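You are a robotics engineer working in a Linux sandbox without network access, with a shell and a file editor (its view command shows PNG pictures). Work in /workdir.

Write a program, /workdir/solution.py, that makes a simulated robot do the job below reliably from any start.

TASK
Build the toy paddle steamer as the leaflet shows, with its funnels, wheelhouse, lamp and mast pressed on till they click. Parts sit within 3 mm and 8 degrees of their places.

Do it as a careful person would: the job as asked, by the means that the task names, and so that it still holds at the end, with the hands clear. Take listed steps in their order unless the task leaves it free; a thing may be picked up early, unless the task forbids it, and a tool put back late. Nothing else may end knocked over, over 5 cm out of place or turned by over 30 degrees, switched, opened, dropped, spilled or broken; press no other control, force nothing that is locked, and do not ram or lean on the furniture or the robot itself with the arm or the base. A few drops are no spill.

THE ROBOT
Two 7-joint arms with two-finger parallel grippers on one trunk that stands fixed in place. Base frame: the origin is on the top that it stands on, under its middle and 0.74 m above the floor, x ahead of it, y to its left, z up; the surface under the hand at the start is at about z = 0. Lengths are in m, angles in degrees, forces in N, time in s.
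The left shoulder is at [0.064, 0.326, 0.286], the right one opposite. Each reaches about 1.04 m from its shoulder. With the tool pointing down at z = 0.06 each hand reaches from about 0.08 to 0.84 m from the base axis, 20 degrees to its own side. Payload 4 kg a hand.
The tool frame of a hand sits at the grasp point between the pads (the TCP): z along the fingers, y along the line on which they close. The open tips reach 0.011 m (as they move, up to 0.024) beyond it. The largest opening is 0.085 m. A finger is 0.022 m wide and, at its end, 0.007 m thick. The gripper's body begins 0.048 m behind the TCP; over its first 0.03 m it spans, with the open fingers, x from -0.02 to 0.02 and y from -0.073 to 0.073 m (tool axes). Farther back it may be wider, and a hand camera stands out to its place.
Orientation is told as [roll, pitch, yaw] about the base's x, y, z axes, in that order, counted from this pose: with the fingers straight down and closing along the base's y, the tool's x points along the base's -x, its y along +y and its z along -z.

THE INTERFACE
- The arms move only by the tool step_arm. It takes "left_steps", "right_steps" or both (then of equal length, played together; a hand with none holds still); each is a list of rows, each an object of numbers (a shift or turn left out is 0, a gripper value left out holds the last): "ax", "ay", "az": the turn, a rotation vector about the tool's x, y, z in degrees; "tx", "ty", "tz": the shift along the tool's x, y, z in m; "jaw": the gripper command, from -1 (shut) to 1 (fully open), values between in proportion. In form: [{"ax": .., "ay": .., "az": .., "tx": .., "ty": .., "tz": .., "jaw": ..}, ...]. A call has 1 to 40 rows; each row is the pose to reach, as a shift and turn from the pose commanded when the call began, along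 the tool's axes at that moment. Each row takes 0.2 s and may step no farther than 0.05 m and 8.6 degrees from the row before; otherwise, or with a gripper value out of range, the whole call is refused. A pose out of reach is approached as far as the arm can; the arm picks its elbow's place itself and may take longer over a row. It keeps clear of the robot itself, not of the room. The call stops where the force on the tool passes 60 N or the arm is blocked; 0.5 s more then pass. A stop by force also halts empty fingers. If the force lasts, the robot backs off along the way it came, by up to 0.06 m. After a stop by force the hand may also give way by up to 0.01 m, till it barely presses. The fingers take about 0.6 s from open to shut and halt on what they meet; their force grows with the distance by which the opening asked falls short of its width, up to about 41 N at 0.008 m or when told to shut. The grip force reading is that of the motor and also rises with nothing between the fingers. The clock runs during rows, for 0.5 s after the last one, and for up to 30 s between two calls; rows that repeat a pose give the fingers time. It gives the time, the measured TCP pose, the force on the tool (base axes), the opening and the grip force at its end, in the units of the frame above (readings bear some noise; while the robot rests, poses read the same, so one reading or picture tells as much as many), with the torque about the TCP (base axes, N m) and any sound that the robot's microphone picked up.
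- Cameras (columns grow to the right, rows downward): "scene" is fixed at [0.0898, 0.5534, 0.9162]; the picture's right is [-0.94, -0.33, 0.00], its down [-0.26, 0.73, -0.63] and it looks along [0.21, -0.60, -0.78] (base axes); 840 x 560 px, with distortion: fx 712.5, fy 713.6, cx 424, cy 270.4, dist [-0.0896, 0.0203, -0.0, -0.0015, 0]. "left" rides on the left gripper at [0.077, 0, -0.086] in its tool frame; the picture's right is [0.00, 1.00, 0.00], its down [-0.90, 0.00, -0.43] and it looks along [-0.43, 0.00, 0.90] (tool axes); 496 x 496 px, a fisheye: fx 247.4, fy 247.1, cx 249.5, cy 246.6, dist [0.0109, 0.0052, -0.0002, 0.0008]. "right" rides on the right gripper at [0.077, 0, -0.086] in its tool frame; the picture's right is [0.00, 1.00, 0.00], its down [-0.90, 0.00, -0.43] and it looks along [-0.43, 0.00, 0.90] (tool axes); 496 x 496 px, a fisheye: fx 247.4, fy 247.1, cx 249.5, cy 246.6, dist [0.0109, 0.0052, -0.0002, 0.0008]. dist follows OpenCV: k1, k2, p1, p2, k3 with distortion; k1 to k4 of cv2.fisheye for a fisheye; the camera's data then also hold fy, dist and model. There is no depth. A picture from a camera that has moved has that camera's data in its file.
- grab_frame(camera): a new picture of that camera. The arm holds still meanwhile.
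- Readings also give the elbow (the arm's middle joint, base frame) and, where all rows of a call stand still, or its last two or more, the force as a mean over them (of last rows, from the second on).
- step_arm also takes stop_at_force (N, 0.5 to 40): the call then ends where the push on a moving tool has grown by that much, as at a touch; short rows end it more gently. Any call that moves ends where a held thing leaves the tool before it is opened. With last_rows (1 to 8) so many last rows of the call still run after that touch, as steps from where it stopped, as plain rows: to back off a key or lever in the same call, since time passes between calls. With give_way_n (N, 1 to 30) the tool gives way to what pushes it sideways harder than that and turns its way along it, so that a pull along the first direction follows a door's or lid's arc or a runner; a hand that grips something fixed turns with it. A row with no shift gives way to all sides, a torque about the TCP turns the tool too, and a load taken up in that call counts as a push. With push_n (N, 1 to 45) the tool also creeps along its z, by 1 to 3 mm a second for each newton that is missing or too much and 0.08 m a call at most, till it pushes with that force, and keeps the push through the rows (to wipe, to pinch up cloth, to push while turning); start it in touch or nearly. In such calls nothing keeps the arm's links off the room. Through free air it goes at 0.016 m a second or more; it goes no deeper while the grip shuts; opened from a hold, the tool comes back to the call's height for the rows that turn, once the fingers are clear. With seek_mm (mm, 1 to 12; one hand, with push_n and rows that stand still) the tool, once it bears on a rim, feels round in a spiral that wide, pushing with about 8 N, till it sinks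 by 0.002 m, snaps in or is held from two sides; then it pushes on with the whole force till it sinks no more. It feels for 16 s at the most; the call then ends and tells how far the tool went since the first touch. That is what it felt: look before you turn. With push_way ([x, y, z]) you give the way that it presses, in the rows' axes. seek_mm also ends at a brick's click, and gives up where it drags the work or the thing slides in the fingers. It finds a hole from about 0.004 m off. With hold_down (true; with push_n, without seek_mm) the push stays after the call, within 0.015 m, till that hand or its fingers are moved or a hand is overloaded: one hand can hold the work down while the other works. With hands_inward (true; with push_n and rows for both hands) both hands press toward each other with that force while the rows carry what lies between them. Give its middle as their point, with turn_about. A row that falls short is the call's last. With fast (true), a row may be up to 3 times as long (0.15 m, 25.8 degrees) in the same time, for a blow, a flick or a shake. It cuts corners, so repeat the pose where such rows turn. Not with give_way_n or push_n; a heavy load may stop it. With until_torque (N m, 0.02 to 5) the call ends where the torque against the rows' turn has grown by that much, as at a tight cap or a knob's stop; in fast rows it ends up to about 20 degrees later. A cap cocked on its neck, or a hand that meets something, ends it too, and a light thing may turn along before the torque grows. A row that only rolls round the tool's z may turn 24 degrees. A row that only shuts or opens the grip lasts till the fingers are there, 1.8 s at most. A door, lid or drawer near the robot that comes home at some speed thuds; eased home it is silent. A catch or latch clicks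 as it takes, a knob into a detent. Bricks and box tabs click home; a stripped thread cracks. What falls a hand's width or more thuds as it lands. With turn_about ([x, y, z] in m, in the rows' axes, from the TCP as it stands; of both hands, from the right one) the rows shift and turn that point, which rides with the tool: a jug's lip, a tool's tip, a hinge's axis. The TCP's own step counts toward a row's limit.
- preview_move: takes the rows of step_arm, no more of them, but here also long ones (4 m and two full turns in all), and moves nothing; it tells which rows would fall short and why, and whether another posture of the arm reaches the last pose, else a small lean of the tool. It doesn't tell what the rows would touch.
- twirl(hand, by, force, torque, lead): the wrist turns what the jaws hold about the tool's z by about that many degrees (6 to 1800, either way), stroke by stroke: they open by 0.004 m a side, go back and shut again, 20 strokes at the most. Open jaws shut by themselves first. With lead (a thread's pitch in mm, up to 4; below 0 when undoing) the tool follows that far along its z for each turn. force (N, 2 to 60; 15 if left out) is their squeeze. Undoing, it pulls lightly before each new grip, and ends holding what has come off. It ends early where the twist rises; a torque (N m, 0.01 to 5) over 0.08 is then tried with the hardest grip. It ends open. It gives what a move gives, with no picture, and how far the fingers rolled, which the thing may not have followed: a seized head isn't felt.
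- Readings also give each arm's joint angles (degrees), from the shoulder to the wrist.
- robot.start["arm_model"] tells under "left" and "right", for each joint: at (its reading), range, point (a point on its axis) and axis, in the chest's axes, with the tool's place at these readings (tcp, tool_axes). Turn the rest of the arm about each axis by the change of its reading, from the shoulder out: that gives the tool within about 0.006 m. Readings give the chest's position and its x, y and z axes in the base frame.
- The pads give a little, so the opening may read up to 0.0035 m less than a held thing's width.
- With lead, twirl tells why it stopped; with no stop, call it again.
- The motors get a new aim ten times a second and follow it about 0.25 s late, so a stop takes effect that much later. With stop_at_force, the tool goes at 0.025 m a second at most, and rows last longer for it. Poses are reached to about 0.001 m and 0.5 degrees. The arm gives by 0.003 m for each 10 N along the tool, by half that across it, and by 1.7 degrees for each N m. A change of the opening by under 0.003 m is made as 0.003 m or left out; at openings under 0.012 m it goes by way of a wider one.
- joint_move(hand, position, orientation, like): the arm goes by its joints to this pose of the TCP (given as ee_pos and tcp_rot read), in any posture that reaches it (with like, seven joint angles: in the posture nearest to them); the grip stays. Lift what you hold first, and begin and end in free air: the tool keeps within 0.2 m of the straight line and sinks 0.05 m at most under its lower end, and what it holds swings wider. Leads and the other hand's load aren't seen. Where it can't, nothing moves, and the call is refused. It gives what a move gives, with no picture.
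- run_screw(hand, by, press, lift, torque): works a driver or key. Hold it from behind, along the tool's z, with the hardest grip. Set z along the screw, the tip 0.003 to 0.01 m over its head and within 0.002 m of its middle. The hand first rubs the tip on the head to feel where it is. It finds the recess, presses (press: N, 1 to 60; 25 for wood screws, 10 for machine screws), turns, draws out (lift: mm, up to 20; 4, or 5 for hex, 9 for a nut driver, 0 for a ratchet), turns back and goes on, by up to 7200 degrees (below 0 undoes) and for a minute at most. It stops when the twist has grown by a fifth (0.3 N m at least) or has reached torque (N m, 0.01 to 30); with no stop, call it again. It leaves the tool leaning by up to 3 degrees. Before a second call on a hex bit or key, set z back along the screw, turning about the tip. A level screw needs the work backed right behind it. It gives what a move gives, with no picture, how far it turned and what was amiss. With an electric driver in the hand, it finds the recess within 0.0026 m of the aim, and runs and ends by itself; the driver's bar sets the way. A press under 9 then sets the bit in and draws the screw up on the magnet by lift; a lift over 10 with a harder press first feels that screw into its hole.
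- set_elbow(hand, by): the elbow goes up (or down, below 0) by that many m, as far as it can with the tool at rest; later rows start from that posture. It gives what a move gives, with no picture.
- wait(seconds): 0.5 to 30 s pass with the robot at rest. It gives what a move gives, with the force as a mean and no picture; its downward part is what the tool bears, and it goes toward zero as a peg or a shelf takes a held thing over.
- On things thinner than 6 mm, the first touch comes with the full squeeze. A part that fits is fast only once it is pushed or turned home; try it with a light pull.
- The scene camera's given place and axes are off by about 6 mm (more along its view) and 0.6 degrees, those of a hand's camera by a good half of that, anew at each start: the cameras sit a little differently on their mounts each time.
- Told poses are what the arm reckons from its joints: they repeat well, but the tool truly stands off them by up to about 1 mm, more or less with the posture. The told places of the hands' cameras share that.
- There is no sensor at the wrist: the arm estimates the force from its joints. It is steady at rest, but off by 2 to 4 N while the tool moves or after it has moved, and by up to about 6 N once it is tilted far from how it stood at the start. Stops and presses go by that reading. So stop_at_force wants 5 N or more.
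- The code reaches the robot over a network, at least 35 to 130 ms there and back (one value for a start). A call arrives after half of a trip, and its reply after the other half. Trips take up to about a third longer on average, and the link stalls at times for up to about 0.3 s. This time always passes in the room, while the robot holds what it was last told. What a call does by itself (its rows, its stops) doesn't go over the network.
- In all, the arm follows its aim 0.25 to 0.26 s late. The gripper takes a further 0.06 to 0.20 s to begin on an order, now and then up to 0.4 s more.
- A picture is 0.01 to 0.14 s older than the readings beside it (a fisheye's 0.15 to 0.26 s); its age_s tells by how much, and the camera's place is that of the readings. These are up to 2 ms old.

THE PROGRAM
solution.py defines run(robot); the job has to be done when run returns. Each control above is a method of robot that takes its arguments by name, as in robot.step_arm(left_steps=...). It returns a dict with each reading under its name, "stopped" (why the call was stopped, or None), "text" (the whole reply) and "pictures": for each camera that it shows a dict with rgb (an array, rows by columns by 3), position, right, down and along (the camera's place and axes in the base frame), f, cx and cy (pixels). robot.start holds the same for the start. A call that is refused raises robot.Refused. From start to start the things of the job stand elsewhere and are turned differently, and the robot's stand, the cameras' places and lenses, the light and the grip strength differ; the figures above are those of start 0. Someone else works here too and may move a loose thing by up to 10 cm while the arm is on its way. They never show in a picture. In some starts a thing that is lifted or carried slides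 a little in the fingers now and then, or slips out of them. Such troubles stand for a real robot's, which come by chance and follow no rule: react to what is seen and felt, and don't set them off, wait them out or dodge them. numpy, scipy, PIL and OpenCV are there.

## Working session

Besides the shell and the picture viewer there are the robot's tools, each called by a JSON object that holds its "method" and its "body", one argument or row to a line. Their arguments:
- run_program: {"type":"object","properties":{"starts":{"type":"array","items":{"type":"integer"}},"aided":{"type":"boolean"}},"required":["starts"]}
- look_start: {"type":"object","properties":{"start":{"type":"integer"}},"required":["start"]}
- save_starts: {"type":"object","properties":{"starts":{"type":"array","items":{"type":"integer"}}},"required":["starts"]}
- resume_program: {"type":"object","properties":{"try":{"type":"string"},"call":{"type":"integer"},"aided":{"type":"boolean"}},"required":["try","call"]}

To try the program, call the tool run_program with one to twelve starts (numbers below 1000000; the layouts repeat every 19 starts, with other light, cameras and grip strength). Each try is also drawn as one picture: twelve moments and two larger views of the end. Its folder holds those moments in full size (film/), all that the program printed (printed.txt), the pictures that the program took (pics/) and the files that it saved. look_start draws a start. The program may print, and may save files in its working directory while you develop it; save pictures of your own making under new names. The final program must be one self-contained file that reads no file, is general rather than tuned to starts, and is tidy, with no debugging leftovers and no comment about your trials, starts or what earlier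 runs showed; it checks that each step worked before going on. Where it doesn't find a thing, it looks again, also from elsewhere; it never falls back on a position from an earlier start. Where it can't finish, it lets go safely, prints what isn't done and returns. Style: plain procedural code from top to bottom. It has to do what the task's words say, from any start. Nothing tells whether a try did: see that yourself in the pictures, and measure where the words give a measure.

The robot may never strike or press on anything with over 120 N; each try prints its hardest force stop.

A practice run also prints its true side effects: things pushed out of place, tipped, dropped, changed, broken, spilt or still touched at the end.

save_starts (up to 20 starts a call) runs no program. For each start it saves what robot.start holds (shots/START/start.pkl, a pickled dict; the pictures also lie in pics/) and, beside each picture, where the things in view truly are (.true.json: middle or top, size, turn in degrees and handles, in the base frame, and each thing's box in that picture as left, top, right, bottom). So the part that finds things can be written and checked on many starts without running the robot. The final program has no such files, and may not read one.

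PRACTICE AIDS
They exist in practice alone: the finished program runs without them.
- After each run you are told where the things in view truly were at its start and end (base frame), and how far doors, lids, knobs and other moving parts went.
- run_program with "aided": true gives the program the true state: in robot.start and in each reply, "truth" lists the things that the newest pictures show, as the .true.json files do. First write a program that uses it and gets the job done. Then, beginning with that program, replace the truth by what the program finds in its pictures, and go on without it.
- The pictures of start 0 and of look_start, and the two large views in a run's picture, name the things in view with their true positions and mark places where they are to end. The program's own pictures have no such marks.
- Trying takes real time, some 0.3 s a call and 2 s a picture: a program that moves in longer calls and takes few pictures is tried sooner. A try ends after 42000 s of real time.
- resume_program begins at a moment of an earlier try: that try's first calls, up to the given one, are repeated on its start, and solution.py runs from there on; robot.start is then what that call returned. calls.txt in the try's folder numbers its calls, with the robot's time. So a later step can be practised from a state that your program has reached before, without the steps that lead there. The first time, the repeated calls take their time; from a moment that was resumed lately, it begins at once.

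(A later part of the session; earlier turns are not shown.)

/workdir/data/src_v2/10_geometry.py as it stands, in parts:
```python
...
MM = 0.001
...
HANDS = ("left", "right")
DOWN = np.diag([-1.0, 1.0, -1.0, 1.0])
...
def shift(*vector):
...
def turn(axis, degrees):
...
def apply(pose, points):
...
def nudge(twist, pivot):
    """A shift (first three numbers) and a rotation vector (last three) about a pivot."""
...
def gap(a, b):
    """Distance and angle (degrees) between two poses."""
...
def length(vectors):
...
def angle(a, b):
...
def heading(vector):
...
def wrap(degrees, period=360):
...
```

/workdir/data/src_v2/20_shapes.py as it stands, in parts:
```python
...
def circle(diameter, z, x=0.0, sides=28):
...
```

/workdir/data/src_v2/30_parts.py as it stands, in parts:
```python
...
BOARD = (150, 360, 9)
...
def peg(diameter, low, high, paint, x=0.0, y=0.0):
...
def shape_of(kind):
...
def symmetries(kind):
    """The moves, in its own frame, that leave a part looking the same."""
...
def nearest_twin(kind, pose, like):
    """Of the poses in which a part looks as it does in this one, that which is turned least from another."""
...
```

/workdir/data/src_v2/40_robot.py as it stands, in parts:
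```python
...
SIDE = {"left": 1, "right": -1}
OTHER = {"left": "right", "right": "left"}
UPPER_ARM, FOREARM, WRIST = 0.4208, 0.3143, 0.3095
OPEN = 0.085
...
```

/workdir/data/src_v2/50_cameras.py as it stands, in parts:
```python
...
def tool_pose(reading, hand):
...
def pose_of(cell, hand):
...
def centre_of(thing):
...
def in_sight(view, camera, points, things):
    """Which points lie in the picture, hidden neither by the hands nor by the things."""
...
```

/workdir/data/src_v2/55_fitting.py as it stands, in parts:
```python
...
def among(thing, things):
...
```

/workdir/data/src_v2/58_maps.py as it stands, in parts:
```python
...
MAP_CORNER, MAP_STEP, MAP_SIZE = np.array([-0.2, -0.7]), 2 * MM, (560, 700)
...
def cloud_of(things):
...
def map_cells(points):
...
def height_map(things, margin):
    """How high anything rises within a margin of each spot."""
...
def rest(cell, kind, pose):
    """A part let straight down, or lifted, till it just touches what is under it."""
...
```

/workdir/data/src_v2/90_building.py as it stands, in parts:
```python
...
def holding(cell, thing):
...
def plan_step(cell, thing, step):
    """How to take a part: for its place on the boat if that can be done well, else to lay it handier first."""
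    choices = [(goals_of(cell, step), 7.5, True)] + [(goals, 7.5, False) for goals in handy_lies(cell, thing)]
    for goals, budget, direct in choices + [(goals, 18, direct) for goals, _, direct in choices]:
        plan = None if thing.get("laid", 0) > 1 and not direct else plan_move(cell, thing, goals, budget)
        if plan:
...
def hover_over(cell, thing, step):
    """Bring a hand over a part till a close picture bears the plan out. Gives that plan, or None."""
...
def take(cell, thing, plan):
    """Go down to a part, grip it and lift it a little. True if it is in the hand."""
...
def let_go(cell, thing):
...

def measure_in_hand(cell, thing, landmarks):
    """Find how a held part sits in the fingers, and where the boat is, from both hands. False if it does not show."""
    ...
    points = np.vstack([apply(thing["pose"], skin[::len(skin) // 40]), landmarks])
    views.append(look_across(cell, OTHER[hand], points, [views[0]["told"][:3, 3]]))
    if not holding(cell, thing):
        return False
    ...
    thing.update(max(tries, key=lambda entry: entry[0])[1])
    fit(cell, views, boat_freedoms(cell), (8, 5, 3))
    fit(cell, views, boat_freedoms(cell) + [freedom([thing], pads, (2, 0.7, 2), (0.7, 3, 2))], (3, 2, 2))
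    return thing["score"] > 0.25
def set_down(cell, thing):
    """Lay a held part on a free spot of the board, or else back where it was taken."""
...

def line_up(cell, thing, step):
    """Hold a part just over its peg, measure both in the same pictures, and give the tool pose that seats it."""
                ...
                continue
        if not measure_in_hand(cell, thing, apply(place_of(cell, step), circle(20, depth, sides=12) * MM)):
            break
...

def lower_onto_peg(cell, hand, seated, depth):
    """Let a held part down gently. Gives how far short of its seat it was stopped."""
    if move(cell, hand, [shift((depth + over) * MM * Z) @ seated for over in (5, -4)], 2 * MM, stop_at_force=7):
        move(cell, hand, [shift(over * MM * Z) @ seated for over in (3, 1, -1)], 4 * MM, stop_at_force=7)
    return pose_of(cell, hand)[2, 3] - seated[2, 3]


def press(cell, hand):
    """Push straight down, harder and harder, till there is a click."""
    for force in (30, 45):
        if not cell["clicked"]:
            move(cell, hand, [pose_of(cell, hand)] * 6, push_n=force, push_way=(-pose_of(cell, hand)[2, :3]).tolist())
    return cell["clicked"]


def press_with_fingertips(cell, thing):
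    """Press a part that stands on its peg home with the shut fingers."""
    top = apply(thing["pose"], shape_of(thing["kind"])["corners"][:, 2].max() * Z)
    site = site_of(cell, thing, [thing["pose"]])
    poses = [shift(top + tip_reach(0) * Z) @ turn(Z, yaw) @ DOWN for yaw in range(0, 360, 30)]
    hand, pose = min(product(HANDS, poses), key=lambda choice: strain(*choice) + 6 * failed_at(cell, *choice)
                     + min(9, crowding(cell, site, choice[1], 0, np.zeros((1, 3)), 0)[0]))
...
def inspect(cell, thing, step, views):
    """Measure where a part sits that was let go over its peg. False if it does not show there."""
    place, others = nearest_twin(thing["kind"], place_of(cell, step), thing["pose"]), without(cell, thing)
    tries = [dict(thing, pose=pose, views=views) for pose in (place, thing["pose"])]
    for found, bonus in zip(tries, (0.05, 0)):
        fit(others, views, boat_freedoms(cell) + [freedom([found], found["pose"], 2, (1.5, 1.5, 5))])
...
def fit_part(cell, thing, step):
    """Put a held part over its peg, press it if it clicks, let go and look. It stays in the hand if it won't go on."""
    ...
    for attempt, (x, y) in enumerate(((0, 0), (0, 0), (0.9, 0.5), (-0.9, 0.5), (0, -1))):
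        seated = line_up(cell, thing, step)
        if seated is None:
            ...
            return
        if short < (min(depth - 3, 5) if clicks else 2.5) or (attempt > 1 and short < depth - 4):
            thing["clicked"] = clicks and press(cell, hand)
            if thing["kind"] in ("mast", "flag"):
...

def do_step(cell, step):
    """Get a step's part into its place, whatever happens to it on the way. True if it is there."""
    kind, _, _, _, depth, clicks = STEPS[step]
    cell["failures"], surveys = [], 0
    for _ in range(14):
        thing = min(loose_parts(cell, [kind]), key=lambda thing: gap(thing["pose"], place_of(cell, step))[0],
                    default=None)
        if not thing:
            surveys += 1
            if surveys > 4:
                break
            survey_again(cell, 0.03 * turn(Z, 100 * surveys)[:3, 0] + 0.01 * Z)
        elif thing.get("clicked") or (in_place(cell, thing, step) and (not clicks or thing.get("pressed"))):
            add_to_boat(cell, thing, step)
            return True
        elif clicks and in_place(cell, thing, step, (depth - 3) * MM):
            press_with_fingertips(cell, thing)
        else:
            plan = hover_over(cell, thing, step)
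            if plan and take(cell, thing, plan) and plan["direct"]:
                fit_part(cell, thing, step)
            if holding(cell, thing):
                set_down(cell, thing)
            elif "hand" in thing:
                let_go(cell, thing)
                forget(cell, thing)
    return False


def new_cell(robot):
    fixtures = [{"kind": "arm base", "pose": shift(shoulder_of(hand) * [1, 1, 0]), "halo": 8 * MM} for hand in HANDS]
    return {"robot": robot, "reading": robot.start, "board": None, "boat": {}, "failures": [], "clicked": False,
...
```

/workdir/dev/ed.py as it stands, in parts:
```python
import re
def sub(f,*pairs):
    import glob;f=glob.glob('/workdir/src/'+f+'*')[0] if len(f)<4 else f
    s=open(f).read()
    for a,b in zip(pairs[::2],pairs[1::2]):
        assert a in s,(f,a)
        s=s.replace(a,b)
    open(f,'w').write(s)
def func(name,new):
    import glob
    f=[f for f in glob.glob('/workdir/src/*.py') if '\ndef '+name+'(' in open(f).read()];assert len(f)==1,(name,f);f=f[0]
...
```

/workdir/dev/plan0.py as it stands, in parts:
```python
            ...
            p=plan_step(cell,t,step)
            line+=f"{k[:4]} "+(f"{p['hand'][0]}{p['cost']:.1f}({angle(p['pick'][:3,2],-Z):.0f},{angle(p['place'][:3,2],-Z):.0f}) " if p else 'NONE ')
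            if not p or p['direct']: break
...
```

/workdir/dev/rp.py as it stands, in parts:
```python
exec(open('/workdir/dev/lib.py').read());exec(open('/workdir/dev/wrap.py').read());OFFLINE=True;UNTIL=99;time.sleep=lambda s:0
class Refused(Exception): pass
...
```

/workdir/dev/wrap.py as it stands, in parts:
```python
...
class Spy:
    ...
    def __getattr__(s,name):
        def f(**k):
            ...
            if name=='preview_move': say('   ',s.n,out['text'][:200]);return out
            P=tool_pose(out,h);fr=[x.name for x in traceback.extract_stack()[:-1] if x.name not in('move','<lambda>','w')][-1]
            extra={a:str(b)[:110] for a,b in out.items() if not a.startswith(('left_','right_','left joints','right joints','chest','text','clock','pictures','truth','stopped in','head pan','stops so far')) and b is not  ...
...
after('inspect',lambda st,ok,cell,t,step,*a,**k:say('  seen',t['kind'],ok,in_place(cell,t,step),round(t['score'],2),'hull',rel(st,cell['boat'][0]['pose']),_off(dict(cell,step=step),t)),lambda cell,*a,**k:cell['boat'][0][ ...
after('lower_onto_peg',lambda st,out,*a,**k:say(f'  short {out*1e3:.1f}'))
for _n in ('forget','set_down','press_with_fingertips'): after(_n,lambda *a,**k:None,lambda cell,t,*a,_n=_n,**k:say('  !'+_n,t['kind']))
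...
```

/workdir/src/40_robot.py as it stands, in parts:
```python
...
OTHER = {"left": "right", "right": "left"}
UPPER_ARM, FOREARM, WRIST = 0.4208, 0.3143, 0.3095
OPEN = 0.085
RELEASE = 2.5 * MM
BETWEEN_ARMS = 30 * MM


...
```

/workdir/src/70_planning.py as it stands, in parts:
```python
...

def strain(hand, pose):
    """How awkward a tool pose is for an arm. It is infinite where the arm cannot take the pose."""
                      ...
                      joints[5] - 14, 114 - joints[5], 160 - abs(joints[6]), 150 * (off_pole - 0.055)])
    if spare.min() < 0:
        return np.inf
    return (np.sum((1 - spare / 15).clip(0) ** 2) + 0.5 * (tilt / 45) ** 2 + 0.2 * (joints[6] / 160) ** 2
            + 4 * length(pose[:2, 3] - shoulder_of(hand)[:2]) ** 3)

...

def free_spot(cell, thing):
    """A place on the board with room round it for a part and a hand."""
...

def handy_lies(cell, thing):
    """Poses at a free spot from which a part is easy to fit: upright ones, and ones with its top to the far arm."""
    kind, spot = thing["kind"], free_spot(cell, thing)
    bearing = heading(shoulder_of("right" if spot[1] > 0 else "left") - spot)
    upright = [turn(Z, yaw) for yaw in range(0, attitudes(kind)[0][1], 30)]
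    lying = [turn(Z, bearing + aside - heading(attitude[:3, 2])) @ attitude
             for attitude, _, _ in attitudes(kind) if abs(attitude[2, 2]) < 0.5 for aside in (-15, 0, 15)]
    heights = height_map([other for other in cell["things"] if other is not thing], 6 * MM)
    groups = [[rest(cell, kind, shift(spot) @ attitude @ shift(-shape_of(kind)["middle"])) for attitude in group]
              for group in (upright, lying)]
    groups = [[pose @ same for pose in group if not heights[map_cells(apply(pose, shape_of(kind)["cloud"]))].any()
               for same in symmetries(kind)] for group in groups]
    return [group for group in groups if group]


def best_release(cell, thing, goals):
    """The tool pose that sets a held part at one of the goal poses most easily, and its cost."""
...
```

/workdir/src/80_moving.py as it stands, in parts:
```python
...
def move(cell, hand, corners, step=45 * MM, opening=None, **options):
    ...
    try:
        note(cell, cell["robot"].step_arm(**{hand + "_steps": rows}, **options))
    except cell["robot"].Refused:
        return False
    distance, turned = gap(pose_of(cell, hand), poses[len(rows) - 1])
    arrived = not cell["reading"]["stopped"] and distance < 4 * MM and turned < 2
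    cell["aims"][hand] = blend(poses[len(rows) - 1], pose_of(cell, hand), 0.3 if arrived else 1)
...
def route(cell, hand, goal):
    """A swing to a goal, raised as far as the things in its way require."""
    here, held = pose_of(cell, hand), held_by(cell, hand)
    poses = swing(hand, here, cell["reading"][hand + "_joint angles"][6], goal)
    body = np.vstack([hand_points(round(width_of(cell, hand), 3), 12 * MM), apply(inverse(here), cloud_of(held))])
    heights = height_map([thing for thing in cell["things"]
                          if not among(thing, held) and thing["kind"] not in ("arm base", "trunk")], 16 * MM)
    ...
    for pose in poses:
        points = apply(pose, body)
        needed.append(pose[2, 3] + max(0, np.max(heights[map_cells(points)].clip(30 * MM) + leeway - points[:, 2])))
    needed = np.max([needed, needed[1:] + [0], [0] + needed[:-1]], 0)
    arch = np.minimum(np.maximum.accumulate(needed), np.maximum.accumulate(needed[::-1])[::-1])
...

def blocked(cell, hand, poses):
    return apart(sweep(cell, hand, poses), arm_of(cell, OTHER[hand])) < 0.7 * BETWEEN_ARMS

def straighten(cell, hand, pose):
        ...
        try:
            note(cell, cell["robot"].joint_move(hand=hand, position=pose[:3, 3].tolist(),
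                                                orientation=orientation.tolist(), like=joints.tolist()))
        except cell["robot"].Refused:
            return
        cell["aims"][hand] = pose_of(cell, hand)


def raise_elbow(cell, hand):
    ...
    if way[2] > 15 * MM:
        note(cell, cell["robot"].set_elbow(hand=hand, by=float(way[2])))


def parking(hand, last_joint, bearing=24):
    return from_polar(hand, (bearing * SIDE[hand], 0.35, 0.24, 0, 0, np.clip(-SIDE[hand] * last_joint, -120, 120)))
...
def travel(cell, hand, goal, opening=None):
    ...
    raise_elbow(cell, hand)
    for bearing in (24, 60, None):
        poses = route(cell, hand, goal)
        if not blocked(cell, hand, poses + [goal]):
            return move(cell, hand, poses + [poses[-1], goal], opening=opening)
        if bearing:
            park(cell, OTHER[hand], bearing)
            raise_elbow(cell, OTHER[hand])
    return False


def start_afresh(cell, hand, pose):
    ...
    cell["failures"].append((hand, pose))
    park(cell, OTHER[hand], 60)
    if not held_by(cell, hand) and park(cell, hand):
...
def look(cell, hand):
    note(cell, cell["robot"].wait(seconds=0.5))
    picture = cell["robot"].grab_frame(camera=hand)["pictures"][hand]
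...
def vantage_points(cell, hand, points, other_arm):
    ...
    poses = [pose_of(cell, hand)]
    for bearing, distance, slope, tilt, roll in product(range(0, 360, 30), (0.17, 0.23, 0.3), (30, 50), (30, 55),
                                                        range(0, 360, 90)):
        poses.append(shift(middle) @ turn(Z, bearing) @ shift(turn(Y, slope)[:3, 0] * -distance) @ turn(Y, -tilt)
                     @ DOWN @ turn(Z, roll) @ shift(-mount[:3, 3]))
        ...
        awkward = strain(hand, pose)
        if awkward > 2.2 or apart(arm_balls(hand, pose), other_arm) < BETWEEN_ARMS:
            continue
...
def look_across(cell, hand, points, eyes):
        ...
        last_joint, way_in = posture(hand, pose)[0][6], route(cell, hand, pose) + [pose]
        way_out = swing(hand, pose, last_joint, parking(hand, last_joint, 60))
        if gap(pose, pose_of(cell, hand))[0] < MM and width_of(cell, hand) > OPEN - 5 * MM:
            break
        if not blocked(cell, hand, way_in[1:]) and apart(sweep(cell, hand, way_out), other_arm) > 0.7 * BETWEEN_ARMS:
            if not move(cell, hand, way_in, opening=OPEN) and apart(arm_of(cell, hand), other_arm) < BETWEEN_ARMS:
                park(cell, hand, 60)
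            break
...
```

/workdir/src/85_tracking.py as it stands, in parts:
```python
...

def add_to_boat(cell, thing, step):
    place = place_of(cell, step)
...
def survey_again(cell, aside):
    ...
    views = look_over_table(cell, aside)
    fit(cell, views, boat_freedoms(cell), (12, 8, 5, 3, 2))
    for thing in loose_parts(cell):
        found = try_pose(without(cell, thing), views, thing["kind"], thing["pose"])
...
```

```bash
cd /workdir && python - <<'E'
exec(open('dev/ed.py').read())
func('note','''
def command(cell, control, **arguments):
    """Call the robot and keep its reply; what a hand holds has moved along with it. False if the call is refused."""
    try:
        reading = getattr(cell["robot"], control)(**arguments)
    except cell["robot"].Refused:
        return False
    for hand in HANDS:
        for thing in held_by(cell, hand):
            thing["pose"] = tool_pose(reading, hand) @ inverse(pose_of(cell, hand)) @ thing["pose"]
    cell["reading"] = reading
    cell["clicked"] |= any(sound in str(reading.get("heard")) for sound in ("snap", "click"))
    return True
''')
sub('80','''    try:
        note(cell, cell["robot"].step_arm(**{hand + "_steps": rows}, **options))
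    except cell["robot"].Refused:
        return False
''','''    if not command(cell, "step_arm", **{hand + "_steps": rows}, **options):
        return False
''','''        try:
            note(cell, cell["robot"].joint_move(hand=hand, position=pose[:3, 3].tolist(),
                                                orientation=orientation.tolist(), like=joints.tolist()))
        except cell["robot"].Refused:
            return
        cell["aims"][hand] = pose_of(cell, hand)
''','''        if command(cell, "joint_move", hand=hand, position=pose[:3, 3].tolist(), orientation=orientation.tolist(),
                   like=joints.tolist()):
            cell["aims"][hand] = pose_of(cell, hand)
''','note(cell, cell["robot"].set_elbow(hand=hand, by=float(way[2])))','command(cell, "set_elbow", hand=hand, by=float(way[2]))',
'note(cell, cell["robot"].wait(seconds=0.5))','command(cell, "wait", seconds=0.5)')
sub('dev/wrap.py',"('move','<lambda>','w')","('move','<lambda>','w','command')")
sub('85','''def add_to_boat(''','''def track_boat(cell, views):
    """Fit the boat to pictures. If its edges don't match, it has been pushed: try from where its top deck shows."""
    parts, top = list(cell["boat"].values()), cell["boat"][max({0, 2, 4} & set(cell["boat"]))]
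    began, top_pose = [thing["pose"] for thing in parts], top["pose"]

    def match(pose):
        for thing, was in zip(parts, began):
            thing["pose"] = pose @ inverse(top_pose) @ was
        fit(cell, views, boat_freedoms(cell), (8, 5, 3, 2))
        return sum(thing["matched"] for thing in parts) / (sum(thing["shown"] for thing in parts) + 60)

    unmoved = match(top_pose)
    if unmoved < 0.5:
        level = dict(without(cell, *parts), relief=np.full(MAP_SIZE, top_pose[2, 3]))
        poses = [rest(level, top["kind"], guess)
                 for guess in guesses(level, views, top["kind"], around(top_pose[:3, 3], 0.28))
                 if gap(guess, top_pose)[1] < 60]
        best = max(poses + [top_pose @ shift(x * MM, 0, 0) for x in (-24, -16, -8, 8, 16, 24)], key=match)
        if match(best) < max(0.45, unmoved + 0.1):
            match(top_pose)


def in_the_way(cell, step):
    """The other loose parts that lie where a step's part has to go."""
    kind = STEPS[step][0]
    points = cloud_of([{"kind": kind, "pose": place_of(cell, step)}])
    return [thing for thing in loose_parts(cell) if thing["kind"] != kind
            and (height_map([thing], 4 * MM)[map_cells(points)] > points[:, 2] - 2 * MM).any()]


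def add_to_boat(''','''    fit(cell, views, boat_freedoms(cell), (12, 8, 5, 3, 2))
''','''    track_boat(cell, views)
''')
func('free_spot','''
def free_spot(cell, thing, obstacles, attitudes_there):
    """A place on the board with room round it for a hand and for a part in one of these attitudes."""
    grid = np.array(list(product(range(-BOARD[0], BOARD[0], 10), range(-BOARD[1], BOARD[1], 10), [BOARD[2]]))) * MM
    spots, cloud = apply(cell["board"]["pose"], grid), shape_of(thing["kind"])["cloud"]
    gaps = cv2.distanceTransform((height_map(obstacles, 0) == 0).astype(np.uint8), cv2.DIST_L2, 5) * MAP_STEP
    rooms = []
    for attitude in attitudes_there:
        points = spots[:, None] + apply(attitude, cloud[::1 + len(cloud) // 150])
        to_edge = np.multiply(BOARD[:2], MM) - abs(apply(inverse(cell["board"]["pose"]), points)[..., :2])
        rooms.append(np.minimum(gaps[map_cells(points)], to_edge.min(2)).min(1))
    merit = np.max(rooms, 0).clip(None, 70 * MM) - 0.05 * length(spots - centre_of(thing))
    return spots[np.argmax(merit - 0.2 * abs(spots[:, 0] - 0.36) - (np.max(rooms, 0) < 8 * MM))]
''')
func('handy_lies','''
def handy_lies(cell, thing):
    """Poses at a free spot from which a part is easy to fit: upright ones, and ones with its top to the far arm."""
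    kind, shape = thing["kind"], shape_of(thing["kind"])
    obstacles = without(cell, thing)["things"] + [{"kind": "axle", "pose": place_of(cell, 1)}]
    upright = [turn(Z, yaw) @ shift(-shape["middle"]) for yaw in range(0, attitudes(kind)[0][1], 30)]
    spot = free_spot(cell, thing, obstacles, upright)
    bearing = heading(shoulder_of("right" if spot[1] > 0 else "left") - spot)
    lying = [turn(Z, bearing + aside - heading(attitude[:3, 2])) @ attitude @ shift(-shape["middle"])
             for attitude, _, _ in attitudes(kind) if abs(attitude[2, 2]) < 0.5 for aside in (-15, 0, 15)]
    heights = height_map(obstacles, 6 * MM)
    groups = [[rest(cell, kind, shift(spot) @ attitude) for attitude in group] for group in (upright, lying)]
    groups = [[pose @ same for pose in group if not heights[map_cells(apply(pose, shape["cloud"]))].any()
               for same in symmetries(kind)] for group in groups]
    return [group for group in groups if group]
''')
sub('90','''    choices = [(goals_of(cell, step), 7.5, True)] + [(goals, 7.5, False) for goals in handy_lies(cell, thing)]
    for goals, budget, direct in choices + [(goals, 18, direct) for goals, _, direct in choices]:
''','''    choices = [(goals_of(cell, step), True)] if thing["kind"] == STEPS[step][0] else []
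    choices += [(goals, False) for goals in handy_lies(cell, thing) if thing.get("laid", 0) < 3]
    for budget, (goals, direct) in product((7.5, 18), choices):
''','''plan = None if thing.get("laid", 0) > 1 and not direct else plan_move(cell, thing, goals, budget)''','plan = plan_move(cell, thing, goals, budget)',
'''def measure_in_hand(cell, thing, landmarks):''','''def measure_in_hand(cell, thing, landmarks, sides):''',
'''    views.append(look_across(cell, OTHER[hand], points, [views[0]["told"][:3, 3]]))
''','''    for _ in range(sides):
        views.append(look_across(cell, OTHER[hand], points, [view["told"][:3, 3] for view in views]))
''','''    fit(cell, views, boat_freedoms(cell), (8, 5, 3))
''','''    track_boat(cell, views)
''','def line_up(cell, thing, step):','def line_up(cell, thing, step, sides):','circle(20, depth, sides=12) * MM)):','circle(20, depth, sides=12) * MM), sides):',
'seated = line_up(cell, thing, step)','seated = line_up(cell, thing, step, 2 if attempt else 1)',
'''        if short < (min(depth - 3, 5) if clicks else 2.5) or (attempt > 1 and short < depth - 4):
''','''        if short < 2.5 or (short < depth - 3.5 and (attempt > 1 or shape_of(thing["kind"])["radius"] < 0.05)):
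''','''    tries = [dict(thing, pose=pose, views=views) for pose in (place, thing["pose"])]
''','''    tries = [dict(thing, pose=pose, views=views) for pose in (place, thing["pose"])]
''','''    place, others = nearest_twin(thing["kind"], place_of(cell, step), thing["pose"]), without(cell, thing)
''','''    track_boat(cell, views)
    place, others = nearest_twin(thing["kind"], place_of(cell, step), thing["pose"]), without(cell, thing)
''')
func('lower_onto_peg','''
def lower_onto_peg(cell, hand, seated, depth):
    """Let a held part down gently, and more firmly if it sticks on its peg. Gives how many mm short it stopped."""
    def down(heights, step, force):
        move(cell, hand, [shift(height * MM * Z) @ seated for height in heights], step * MM, stop_at_force=force)
        return (pose_of(cell, hand)[2, 3] - seated[2, 3]) / MM

    short = down((depth + 5, depth - 4), 2, 7)
    if short < depth - 2:
        short = down((3, 1, -1), 4, 7)
    return down((1, -1), 3, 12) if 2.5 < short < depth - 2 else short
''')
func('press','''
def press(cell, hand):
    """Push straight down, harder and harder, till there is a click. Then take the push off."""
    for force in (30, 45):
        if not cell["clicked"]:
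            move(cell, hand, [pose_of(cell, hand)] * 6, push_n=force, push_way=(-pose_of(cell, hand)[2, :3]).tolist())
    for _ in range(4):
        command(cell, "wait", seconds=0.5)
        push = cell["reading"][hand + "_wrist_force"][2]
        if push < 9:
            break
        move(cell, hand, [shift(0.3 * MM * push * Z) @ cell["aims"][hand]])
    return cell["clicked"]
''')
func('do_step','''
def do_step(cell, step):
    """Get a step's part into its place, whatever happens to it on the way. True if it is there."""
    kind, _, _, _, depth, clicks = STEPS[step]
    cell["failures"], surveys, puzzled = [], 0, False
    for _ in range(16):
        thing = min(loose_parts(cell, [kind]), key=lambda thing: gap(thing["pose"], place_of(cell, step))[0],
                    default=None)
        if puzzled or not thing:
            surveys, puzzled = surveys + 1, False
            if surveys > 4:
                break
            survey_again(cell, 0.03 * turn(Z, 100 * surveys)[:3, 0] + 0.01 * Z)
        elif thing.get("clicked") or (in_place(cell, thing, step) and (not clicks or thing.get("pressed"))):
            add_to_boat(cell, thing, step)
            return True
        elif clicks and in_place(cell, thing, step, (depth - 3) * MM):
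            press_with_fingertips(cell, thing)
        else:
            thing = (in_the_way(cell, step) + [thing])[0]
            plan = hover_over(cell, thing, step)
            if plan and take(cell, thing, plan) and plan["direct"]:
                fit_part(cell, thing, step)
                puzzled = holding(cell, thing)
            if holding(cell, thing):
                set_down(cell, thing)
            elif "hand" in thing:
                let_go(cell, thing)
                forget(cell, thing)
    return False
''')
E
cat > dev/dry.py <<'E'
# dry.py <layouts> : kinematic dry run without pictures
exec(open('/workdir/dev/lib.py').read())
from scipy.spatial import cKDTree
import resource
class Refused(Exception): pass
class Fake:
    Refused=Refused
    def __init__(s):
        s.P={h:tool_at(h,*OVER_BOARD[-1]) if h=='right' else parking(h,0) for h in HANDS};s.w={h:OPEN for h in HANDS};s.start=s.read();s.reset()
    def reset(s): s.arm=s.hand=s.thing=1;s.rows=0;s.bad=0;s.who=''
    def read(s,**k):
        r=dict(stopped=None,**k)
        for h in HANDS:
            j,e,_=posture(h,s.P[h]);r.update({h+'_ee_pos':s.P[h][:3,3],h+'_tcp_rot':Rotation.from_matrix((s.P[h]@DOWN)[:3,:3]).as_euler('xyz',degrees=True),h+'_gripper_width':s.w[h],h+'_joint angles':j,h+'_elbow':e,h+'_wrist_force':[0,0,0]})
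        return r
    def wait(s,**k): return s.read()
    set_elbow=wait
    def step_arm(s,**k):
        h='left' if 'left_steps' in k else 'right';P=s.P[h];o=OTHER[h];c=s.cell;fr=sys._getframe(3).f_code.co_name
        tr=cKDTree(apply(s.P[o],hand_points(round(s.w[o],3),10*MM)));held=held_by(c,h)
        oth=[t for t in c['things'] if not among(t,held) and 'halo' not in t];T=cKDTree(cloud_of(oth)) if fr in('travel','park','look_across') else None
        for r in k[h+'_steps']:
            s.P[h]=P@nudge(np.r_[r['tx'],r['ty'],r['tz'],np.radians([r['ax'],r['ay'],r['az']])],0*Z);s.rows+=1
            if 'jaw' in r: s.w[h]=(r['jaw']+1)/2*OPEN+(10*MM if fr=='set_fingers' and sys._getframe(4).f_code.co_name=='take' else 0)
            s.arm=min(s.arm,apart(*(arm_balls(q,s.P[q],s.w[q]) for q in HANDS)));Q=apply(s.P[h],hand_points(round(s.w[h],3),10*MM));s.hand=min(s.hand,tr.query(Q,distance_upper_bound=.1)[0].min())
            j=posture(h,s.P[h])[0];s.bad+=bool(j[3]>145 or j[3]<3 or abs(j[5])>117 or abs(j[6])>175)
            if T is not None:
                d=T.query(Q,distance_upper_bound=.03)[0].min()
                if d<s.thing: s.thing=d;s.who=fr
        return s.read(heard='snap' if 'push_n' in k else None)
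def look(cell,h): return {'told':pose_of(cell,h)@cell['lenses'][h][1]}
def fit(*a,**k): pass
track_boat=check_neighbours=fit
def presence(*a): return 1
def look_closely(*a): return True
def survey_again(*a): OUT.append('SURVEY')
_la,_ps,_sa=look_across,plan_step,start_afresh
def start_afresh(*a): OUT.append('AFRESH');_sa(*a)
def look_across(cell,h,pts,eyes):
    v=_la(cell,h,pts,eyes);m=pts.mean(0);e=v['told'][:3,3];seen=in_sight(dict(cell['lenses'][h][0],hands={q:(pose_of(cell,q),width_of(cell,q)) for q in HANDS}),v['told'],pts,cell['things']).mean()
    OUT.append(f"obs({seen:.2f},{length(e-m)*100:.0f}cm,{angle(e-m,eyes[0]-m) if eyes else 0:.0f})");return v
def plan_step(cell,t,step):
    p=_ps(cell,t,step);x=(f"{t['kind'][:4]}:{p['hand'][0]}({angle(p['pick'][:3,2],-Z):.0f},{angle(p['place'][:3,2],-Z):.0f})"+('' if p['direct'] else f"->{(p['place'][:2,3]*1e3).round()}") if p else 'NONE')
    if OUT[-1:]!=[x]: OUT.append(x)
    return p
V=survey_views(0);LENS={v['hand']:(dict(v,rgb=None),inverse(v['hands'][v['hand']][0])@v['told']) for v in V};del V
for s in map(int,sys.argv[1:]):
    t0=time.time();R=Fake();cell=R.cell=new_cell(R);old=pickle.load(open(f'/workdir/data/cell{s}.pkl','rb'));cell.update(things=[dict(t,views=[]) for t in old['things']],board=old['board'],lenses=LENS);cell['boat']={0:the(cell,'hull')};print('==',s);rows=0
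    for step in range(1,18):
        OUT=[];R.reset();ok=do_step(cell,step);rows+=R.rows;o=[x for x in OUT if x.startswith('obs')]
        weak=not o or float(o[-1][4:8])<.2 or int(o[-1].split(',')[1][:-2])>31 or not 35<int(o[-1].split(',')[2][:-1])<145
        if not ok or weak or R.arm<.021 or R.thing<.008 or R.bad or len(OUT)>3: print(' ',step,'' if ok else 'FAIL',*OUT[:12],f"arm{R.arm*1e3:.0f} hand{R.hand*1e3:.0f} thing{R.thing*1e3:.0f}{R.who} bad{R.bad}")
        if not ok: break
    print('  rows',rows,'t',round(time.time()-t0),'MB',resource.getrusage(0).ru_maxrss//1024,flush=True)
E
export OMP_NUM_THREADS=1; (timeout 560 python dev/dry.py 10 1 2 > /tmp/d1 2>&1 &  timeout 560 python dev/dry.py 6 3 4 > /tmp/d2 2>&1; wait); cat /tmp/d1 /tmp/d2
```

```text
== 10
  1  salo:l(7,8)->[382. 280.] axle:l(30,0) obs(0.54,17cm,54) arm49 hand63 thing3travel bad0
  9  whee:l(8,8)->[365. 251.] whee:l(53,38) obs(0.17,30cm,55) arm61 hand60 thing15travel bad0
  10  roof:l(15,15) obs(0.42,23cm,28) arm50 hand59 thing16travel bad0
  13  oran:l(7,8) obs(0.30,30cm,31) arm25 hand33 thing14travel bad0
  15  barr:r(15,15) obs(0.38,23cm,81) arm35 hand57 thing8travel bad0
  17  flag:r(45,45) obs(0.00,70cm,9) arm32 hand44 thing15travel bad0
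  rows 1804 t 156 MB 150
== 1
  11  life:r(15,15) obs(0.53,30cm,27) arm34 hand45 thing17travel bad0
  12  lamp:l(8,8)->[366. 264.] lamp:l(23,67)->[355. 279.] lamp:l(23,68) AFRESH obs(0.54,17cm,70) arm38 hand52 thing9travel bad0
  13  oran:l(0,0) obs(0.27,30cm,33) arm33 hand47 thing7travel bad0
  14  whit:r(0,0) obs(0.48,30cm,24) arm63 hand78 thing8travel bad0
  15  barr:r(0,0) obs(0.27,30cm,49) arm55 hand68 thing7travel bad0
  16  mast:r(0,0) obs(0.64,31cm,35) arm22 hand37 thing19travel bad0
  rows 1679 t 123 MB 155
== 2
  4  uppe:l(7,7) AFRESH uppe:l(7,7) obs(0.36,23cm,83) arm40 hand50 thing22travel bad0
  9  whee:l(53,38) obs(0.17,30cm,55) arm26 hand43 thing15travel bad0
  10  roof:l(8,7) obs(0.47,29cm,34) arm43 hand39 thing16travel bad0
  11  life:l(0,0) obs(0.27,23cm,31) arm35 hand54 thing15travel bad0
  13  oran:l(7,8) obs(0.36,30cm,30) arm24 hand32 thing14travel bad0
  16  mast:r(0,0) obs(0.60,31cm,35) arm22 hand38 thing18travel bad0
  17  flag:r(30,30) obs(0.52,30cm,16) arm29 hand35 thing14travel bad0
  rows 1710 t 110 MB 155
== 6
  4 FAIL uppe:l(15,15) AFRESH uppe:l(15,15) AFRESH uppe:l(15,15) AFRESH uppe:l(15,15) AFRESH uppe:l(15,15) AFRESH uppe:l(15,15) AFRESH arm56 hand65 thing22park bad0
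  rows 550 t 69 MB 140
== 3
  8  funn:l(7,8) obs(0.36,23cm,30) arm33 hand51 thing13travel bad0
  11  life:r(15,15) obs(0.53,30cm,27) arm35 hand53 thing17travel bad0
  12  lamp:l(15,75) lamp:l(22,68) AFRESH obs(0.56,17cm,137) arm37 hand51 thing10travel bad0
  15  barr:r(0,0) obs(0.31,30cm,49) arm55 hand68 thing7travel bad0
  16  mast:r(0,0) obs(0.55,31cm,35) arm23 hand38 thing19travel bad0
  17  flag:r(0,0) obs(0.55,23cm,30) arm44 hand48 thing13travel bad0
  rows 1709 t 109 MB 150
== 4
  8  funn:r(2,8) obs(0.43,23cm,35) arm48 hand61 thing8travel bad0
  11  life:r(15,15) obs(0.53,30cm,27) arm34 hand45 thing17travel bad0
  12  lamp:l(15,15)->[371. 261.] lamp:l(23,68) AFRESH obs(0.56,17cm,70) arm37 hand51 thing10travel bad0
  15  barr:r(0,0) obs(0.31,30cm,49) arm55 hand68 thing7travel bad0
  16  mast:r(0,0) obs(0.62,31cm,35) arm22 hand39 thing19travel bad0
  rows 1690 t 109 MB 154
```

```bash
cd /workdir && python - <<'E'
exec(open('dev/ed.py').read())
func('parking','')
sub('70','''def strain(hand, pose):''','''def parking(hand, last_joint, bearing):
    return from_polar(hand, (bearing * SIDE[hand], 0.35, 0.24, 0, 0, np.clip(-SIDE[hand] * last_joint, -120, 120)))


@lru_cache(maxsize=None)
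def parked_arm(hand):
    return arm_balls(hand, parking(hand, 0, FAR_OUT))


def strain(hand, pose):''','''    if spare.min() < 0:
        return np.inf
''','''    if spare.min() > 0 and min(SIDE[hand] * wrist[1], SIDE[hand] * pose[1, 3]) < -0.12:
        spare = np.r_[spare, 300 * (apart(arm_balls(hand, pose), parked_arm(OTHER[hand])) - 12 * MM)]
    if spare.min() < 0:
        return np.inf
''')
sub('40','BETWEEN_ARMS = 30 * MM\n','BETWEEN_ARMS = 22 * MM\nASIDE, FAR_OUT = 24, 60\n')
sub('80','''def blocked(cell, hand, poses):
    return apart(sweep(cell, hand, poses), arm_of(cell, OTHER[hand])) < 0.7 * BETWEEN_ARMS''','''def blocked(cell, hand, poses, room=BETWEEN_ARMS):
    return apart(sweep(cell, hand, poses), arm_of(cell, OTHER[hand])) < room''','bearing=24','bearing=ASIDE',
'''    for bearing in (24, 60, None):
        poses = route(cell, hand, goal)
        if not blocked(cell, hand, poses + [goal]):
            return move(cell, hand, poses + [poses[-1], goal], opening=opening)
        if bearing:
            park(cell, OTHER[hand], bearing)
            raise_elbow(cell, OTHER[hand])
    return False
''','''    poses = route(cell, hand, goal)
    poses += [poses[-1], goal]
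    for bearing in (ASIDE, FAR_OUT):
        if blocked(cell, hand, poses):
            park(cell, OTHER[hand], bearing)
            raise_elbow(cell, OTHER[hand])
    return not blocked(cell, hand, poses, 5 * MM) and move(cell, hand, poses, opening=opening)
''','OTHER[hand], 60)','OTHER[hand], FAR_OUT)','last_joint, 60)','last_joint, FAR_OUT)','park(cell, hand, 60)','park(cell, hand, FAR_OUT)',
'> 0.7 * BETWEEN_ARMS','> BETWEEN_ARMS','apart(arm_balls(hand, pose), other_arm) < BETWEEN_ARMS','apart(arm_balls(hand, pose), other_arm) < BETWEEN_ARMS + 5 * MM',
'''    for bearing, distance, slope, tilt, roll in product(range(0, 360, 30), (0.17, 0.23, 0.3), (30, 50), (30, 55),
                                                        range(0, 360, 90)):
''','''    for bearing, distance, slope, tilt, roll in np.random.default_rng(0).uniform(
            (0, 0.15, 10, 10, 0), (360, 0.32, 55, 70, 360), (2500, 5)):
''')
E
export OMP_NUM_THREADS=1; (timeout 570 python dev/dry.py 10 1 2 > /tmp/d1 2>&1 &  timeout 570 python dev/dry.py 6 3 5 > /tmp/d2 2>&1; wait); cat /tmp/d1 /tmp/d2
```

```text
Traceback (most recent call last):
  File "/workdir/dev/dry.py", line 48, in <module>
    t0=time.time();R=Fake();cell=R.cell=new_cell(R);old=pickle.load(open(f'/workdir/data/cell{s}.pkl','rb'));cell.update(things=[dict(t,views=[]) for t in old['things']],board=old['board'],lenses=LENS);cell['boat']={0:the(cell,'hull')};print('==',s);rows=0
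                     ~~~~^^
  File "/workdir/dev/dry.py", line 9, in __init__
    s.P={h:tool_at(h,*OVER_BOARD[-1]) if h=='right' else parking(h,0) for h in HANDS};s.w={h:OPEN for h in HANDS};s.start=s.read();s.reset()
                                                         ~~~~~~~^^^^^
TypeError: parking() missing 1 required positional argument: 'bearing'
Traceback (most recent call last):
  File "/workdir/dev/dry.py", line 48, in <module>
    t0=time.time();R=Fake();cell=R.cell=new_cell(R);old=pickle.load(open(f'/workdir/data/cell{s}.pkl','rb'));cell.update(things=[dict(t,views=[]) for t in old['things']],board=old['board'],lenses=LENS);cell['boat']={0:the(cell,'hull')};print('==',s);rows=0
                     ~~~~^^
  File "/workdir/dev/dry.py", line 9, in __init__
    s.P={h:tool_at(h,*OVER_BOARD[-1]) if h=='right' else parking(h,0) for h in HANDS};s.w={h:OPEN for h in HANDS};s.start=s.read();s.reset()
                                                         ~~~~~~~^^^^^
TypeError: parking() missing 1 required positional argument: 'bearing'
```

```bash
cd /workdir && sed -i 's/parking(h,0)/parking(h,0,24)/' dev/dry.py; export OMP_NUM_THREADS=1; (timeout 570 python dev/dry.py 10 1 2 > /tmp/d1 2>&1 &  timeout 570 python dev/dry.py 6 3 5 > /tmp/d2 2>&1; wait); cat /tmp/d1 /tmp/d2
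```

```text
== 10
  1  salo:l(7,8)->[382. 280.] axle:l(30,0) obs(0.59,23cm,69) arm57 hand69 thing3travel bad0
  9  whee:l(8,8)->[365. 251.] whee:l(53,38) obs(0.40,32cm,71) arm58 hand74 thing15travel bad0
  15  barr:r(15,15) obs(0.40,25cm,82) arm29 hand51 thing8travel bad0
  17  flag:r(45,45) obs(0.04,30cm,5) arm47 hand60 thing15travel bad0
  rows 1856 t 172 MB 151
== 1
  10  roof:l(30,30) obs(0.67,24cm,32) arm34 hand83 thing16travel bad0
  12  lamp:l(8,8)->[366. 264.] lamp:l(23,67)->[355. 279.] lamp:l(8,8) obs(0.53,18cm,38) arm22 hand34 thing13park bad14
  13  oran:l(0,0) obs(0.32,21cm,30) arm54 hand60 thing7travel bad0
  15  barr:r(0,0) obs(0.35,31cm,56) arm28 hand35 thing7travel bad0
  rows 1864 t 156 MB 155
== 2
  4  uppe:l(7,7) obs(0.45,19cm,73) arm21 hand56 thing15travel bad0
  9  whee:l(53,38) obs(0.42,32cm,71) arm53 hand67 thing15travel bad0
  15  barr:r(3,0) obs(0.31,20cm,35) arm50 hand60 thing10travel bad0
  17  flag:r(30,30) obs(0.54,30cm,29) arm35 hand57 thing14travel bad0
  rows 1623 t 140 MB 155
== 6
  4  uppe:l(15,15) obs(0.55,23cm,82) arm17 hand87 thing9travel bad0
  9  whee:l(50,67)->[340. 232.] whee:l(8,7) obs(0.45,20cm,108) arm51 hand56 thing15travel bad66
  12  lamp:r(15,75) obs(0.47,18cm,136) arm20 hand50 thing0travel bad0
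  15  barr:r(4,8) obs(0.33,26cm,77) arm40 hand53 thing5travel bad0
  17  flag:r(7,7) obs(0.38,23cm,29) arm34 hand52 thing13travel bad0
  rows 2014 t 140 MB 151
== 3
  8  funn:l(7,8) obs(0.54,20cm,31) arm32 hand50 thing13travel bad0
  12  lamp:l(7,83) obs(0.00,45cm,85) arm16 hand1000 thing12travel bad0
  13  oran:l(7,8) obs(0.32,27cm,47) arm15 hand80 thing14travel bad0
  15  barr:r(0,0) obs(0.40,31cm,56) arm39 hand52 thing7travel bad0
  rows 1720 t 130 MB 155
== 5
  1  salo:l(15,15)->[300. 280.] axle:l(18,0) obs(0.52,30cm,56) arm29 hand36 thing8travel bad0
  13 FAIL NONE obs(0.60,17cm,0) NONE SURVEY SURVEY SURVEY SURVEY arm39 hand49 thing1000 bad0
  rows 1571 t 201 MB 156
```

```bash
cd /workdir && python - <<'E'
exec(open('dev/ed.py').read())
sub('70','''shoulder_of(hand)[:2]) ** 3)''','''shoulder_of(hand)[:2]) ** 3 + 25 * min(0, SIDE[hand] * wrist[1]) ** 2)''')
sub('dev/dry.py','''s.bad+=bool(j[3]>145 or j[3]<3 or abs(j[5])>117 or abs(j[6])>175)''','''b=bool(j[3]>145 or j[3]<3 or abs(j[5])>117 or abs(j[6])>175);s.bad+=b
            if b and VERB and s.bad%4==1: print('     bad',fr,h,s.P[h][:3,3]*1e3,j.round())''','''if d<s.thing: s.thing=d;s.who=fr''','''if d<s.thing: s.thing=d;s.who=fr
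                if d<.004 and VERB: print('     near',fr,h,k[h+'_steps'].index(r),len(k[h+'_steps']),d*1e3,Q[T.query(Q)[0].argmin()]*1e3,hand_points(round(s.w[h],3),10*MM)[T.query(Q)[0].argmin()]*1e3)''',
'''    for step in range(1,18):
''','''    for step in range(1,18):
        if ONLY and step not in ONLY:
            t=min(loose_parts(cell,[STEPS[step][0]]),key=lambda t:gap(t['pose'],place_of(cell,step))[0]);t['pose']=place_of(cell,step);cell['boat'][step]=t;continue
''','''for s in map(int,sys.argv[1:]):
''','''for s in sys.argv[1:]:
    s,*ONLY=map(int,s.split(':'));VERB=bool(ONLY)
''','if not ok or weak','if VERB or not ok or weak',"{p['hand'][0]}(","{p['hand'][0]}{p['cost']:.1f}(")
E
export OMP_NUM_THREADS=1; (timeout 570 python dev/dry.py 6:9:12 10:1:17 > /tmp/d1 2>&1 &  timeout 570 python dev/dry.py 1:12 3:12 > /tmp/d2 2>&1; wait); cat /tmp/d1 /tmp/d2; python - <<'E'
exec(open('/workdir/dev/lib.py').read())
for s in range(19):
    c=pickle.load(open(f'/workdir/data/cell{s}.pkl','rb'));H=inverse(the(c,'hull')['pose'])
    print(s,[(t['kind'],*(apply(H,centre_of(t))*1e3)[:2].round().astype(int).tolist()) for t in c['things'] if 'halo' not in t and t['kind'] not in('hull',) and abs(apply(H,centre_of(t))[1])<.095 and abs(apply(H,centre_of(t))[0])<.2])
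E
```

```text
== 6
     bad travel left [304.83 346.55  87.58] [-39.  24.   0. 146. -61.  31. 100.]
     bad travel left [309.6  338.27  87.46] [-31.  20.   0. 150. -74.  24. 134.]
     bad travel left [314.09 329.68  87.46] [-21.  18.   0. 153. -98.  18. 176.]
     bad travel left [318.27 320.79  87.46] [  -9.   16.    0.  157. -141.   15. -125.]
     bad travel left [322.14 311.61  85.29] [  6.  18.   0. 159. 176.  20. -68.]
     bad travel left [325.68 302.16  83.09] [ 22.  23.   0. 161. 152.  30. -32.]
     bad travel left [328.88 292.44  83.09] [ 37.  28.   0. 161. 135.  37.  -5.]
     bad move left [331.71 282.47  83.09] [ 50.  34.   0. 160. 122.  43.  21.]
     bad move left [334.17 272.27  83.09] [ 61.  40.   0. 158. 110.  46.  48.]
     bad move left [336.25 261.83  83.09] [ 69.  46.   0. 154. 100.  50.  76.]
     bad move left [337.93 251.19  82.72] [ 75.  51.   0. 150.  91.  53. 104.]
     bad move left [339.2  240.36  78.43] [ 80.  58.   0. 146.  84.  57. 132.]
     bad travel left [342.   233.26 101.18] [ 76.  47.   0. 146.  82.  55. 117.]
     bad travel left [343.22 233.93 101.98] [ 72.  41.   0. 147.  84.  51.  96.]
     bad travel left [344.44 234.61 101.64] [ 66.  35.   0. 147.  85.  46.  76.]
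     bad travel left [345.65 235.29 101.19] [ 60.  30.   0. 147.  85.  41.  57.]
     bad travel left [346.86 235.98  98.  ] [ 54.  26.   0. 146.  83.  35.  39.]
  9  whee:l3.7(50,67)->[340. 232.] whee:l3.2(50,67)->[340. 232.] whee:l1.4(8,7) whee:l0.9(8,7) obs(0.42,18cm,105) arm41 hand50 thing15travel bad66
  12  lamp:r6.1(7,83) lamp:r5.6(7,83) obs(0.42,16cm,126) arm28 hand38 thing15travel bad0
  rows 416 t 17 MB 128
== 10
     near travel left 17 23 3.4935375809212847 [304.54  15.85 112.11] [  3.67 -25.5   20.91]
  1  salo:l2.9(7,8)->[382. 280.] salo:l2.4(7,8)->[382. 280.] axle:l1.5(30,0) axle:l1.0(30,0) obs(0.59,23cm,69) arm57 hand69 thing3travel bad0
  17  flag:r2.9(37,37) flag:r2.4(37,37) obs(0.30,29cm,26) arm29 hand34 thing10travel bad0
  rows 312 t 11 MB 135
== 1
     bad travel left [387.39 297.59  73.96] [-31.  36.   0. 145. -98.  40. -54.]
     bad move left [380.28 292.97  72.8 ] [-37.  42.   0. 146. -96.  46. -74.]
     bad move left [373.11 288.56  72.8 ] [-42.  48.   0. 146. -92.  51. -95.]
     bad travel left [358.78 273.41  76.29] [-37.  42.   0. 145. -87.  46. -84.]
  12  lamp:l1.6(8,8)->[366. 264.] lamp:l7.3(23,67)->[355. 279.] lamp:l7.1(23,67)->[355. 279.] lamp:l1.9(8,7) lamp:l1.4(8,7) obs(0.58,22cm,113) arm43 hand51 thing12travel bad14
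  rows 257 t 41 MB 126
== 3
  12  lamp:l7.2(30,60) lamp:l6.7(30,60) obs(0.49,16cm,130) arm39 hand48 thing10travel bad0
  rows 111 t 11 MB 126
0 [('funnel', -184, 55), ('funnel', 195, 60), ('lifeboat', 140, -86), ('orange ring', -109, -71), ('white ring', 194, -27)]
1 []
2 [('funnel', -174, 75), ('lifeboat', 132, -79), ('white ring', 190, -9)]
3 [('orange ring', -165, -71)]
4 [('funnel', 176, 70), ('funnel', -155, 58), ('orange ring', -178, -62)]
5 [('saloon', 23, -89), ('axle', -199, -75), ('funnel', 198, -8), ('funnel', -158, 60), ('white ring', 187, 77)]
6 [('orange ring', -149, -41)]
7 [('funnel', -154, 23)]
8 [('funnel', -167, 49), ('orange ring', -88, -80)]
9 [('axle', -199, -75), ('funnel', 193, 41), ('funnel', -151, 32)]
10 [('saloon', -10, -77), ('funnel', -148, 65), ('orange ring', -105, -76)]
11 [('orange ring', -124, -90), ('white ring', 111, -72)]
12 [('funnel', -140, 66)]
13 [('funnel', -151, 21), ('funnel', 199, 62), ('orange ring', -167, -64)]
14 [('funnel', -192, 37), ('orange ring', -84, -69)]
15 [('funnel', -75, -87), ('lifeboat', 194, -37), ('orange ring', -150, 23)]
16 [('funnel', 185, 10), ('funnel', -143, -22)]
17 [('saloon', 18, -85), ('funnel', -156, 92), ('orange ring', -178, -5)]
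18 [('funnel', -177, 23)]
```

```bash
cd /workdir && python - <<'E'
exec(open('dev/ed.py').read())
sub('80','''    """A swing to a goal, raised as far as the things in its way require."""''','''    """A swing to a goal, raised as far as the things in its way and the elbow's range require."""''',
'''    body = np.vstack([hand_points(round(width_of(cell, hand), 3), 12 * MM), apply(inverse(here), cloud_of(held))])
''','''    openings = [thing["width"] for thing in held] or [0.02, OPEN]
    body = np.vstack([hand_points(opening, 12 * MM) for opening in openings] + [apply(inverse(here), cloud_of(held))])
''','''        points = apply(pose, body)
        needed.append(pose[2, 3] + max(0, np.max(heights[map_cells(points)].clip(30 * MM) + leeway - points[:, 2])))
''','''        points, wrist = apply(pose, body), apply(pose, -WRIST * Z) - shoulder_of(hand)
        folded = np.sqrt(FOLDED ** 2 - length(wrist[:2]) ** 2) - wrist[2] if length(wrist) < FOLDED else 0
        needed.append(pose[2, 3] + max(folded, *(heights[map_cells(points)].clip(30 * MM) + leeway - points[:, 2])))
''')
sub('40','WRIST = 0.4208, 0.3143, 0.3095','WRIST, FOLDED = 0.4208, 0.3143, 0.3095, 0.29')
E
export OMP_NUM_THREADS=1; (timeout 570 python dev/dry.py 6:9 10:1 1:12 > /tmp/d1 2>&1 &  timeout 570 python dev/dry.py 5:13 > /tmp/d2 2>&1; wait); cat /tmp/d1 /tmp/d2; python - <<'E'
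exec(open('/workdir/dev/lib.py').read())
for s in (5,):
    c=pickle.load(open(f'/workdir/data/cell{s}.pkl','rb'));H=inverse(the(c,'hull')['pose'])
    print(s,[(t['kind'],*(apply(H,centre_of(t))*1e3).round().astype(int).tolist()) for t in c['things'] if 'halo' not in t ])
E
```

```text
== 6
     bad move left [337.93 251.19 311.35] [ 75.  -1.   0. 136.  56.  76. 176.]
     bad travel left [339.87 232.11 163.21] [ 82.  43.   0. 145.  71.  65. 172.]
  9  whee:l3.7(50,67)->[340. 232.] whee:l3.2(50,67)->[340. 232.] whee:l1.4(8,7) whee:l0.9(8,7) obs(0.42,18cm,105) arm41 hand50 thing15travel bad8
  rows 288 t 7 MB 128
== 10
  1  salo:l2.9(7,8)->[382. 280.] salo:l2.4(7,8)->[382. 280.] axle:l1.5(30,0) axle:l1.0(30,0) obs(0.59,23cm,69) arm57 hand69 thing12travel bad0
  rows 187 t 8 MB 133
== 1
     bad move left [365.88 284.39 287.68] [ -47.    7.    0.  136.  -59.   73. -176.]
     bad travel left [356.43 276.59 290.56] [-47.   8.   0. 136. -58.  75. 178.]
  12  lamp:l1.6(8,8)->[366. 264.] lamp:l7.3(23,67)->[355. 279.] lamp:l7.1(23,67)->[355. 279.] lamp:l1.9(8,7) lamp:l1.4(8,7) obs(0.58,22cm,113) arm43 hand51 thing12travel bad6
  rows 267 t 41 MB 133
== 5
  13 FAIL NONE obs(0.60,17cm,0) NONE SURVEY SURVEY SURVEY SURVEY arm344 hand1000 thing1000 bad0
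  rows 36 t 78 MB 126
5 [('hull', 22, 0, 50), ('main deck', 19, 100, 16), ('saloon', 23, -89, 13), ('upper deck', 327, -66, 9), ('axle', -199, -75, 29), ('funnel', 198, -8, 12), ('funnel', -158, 60, 12), ('lifeboat', 200, -70, 7), ('orange ring', -85, -109, 2), ('wheelhouse', -279, -173, 8), ('white ring', 187, 77, 5), ('roof', -255, 103, 4), ('lamp', -375, 35, -3), ('flag', 395, 73, 2), ('barrel', 346, 75, 10), ('funnel top', 260, 213, -3), ('funnel top', -352, 129, 4), ('mast', 275, 99, 42)]
```

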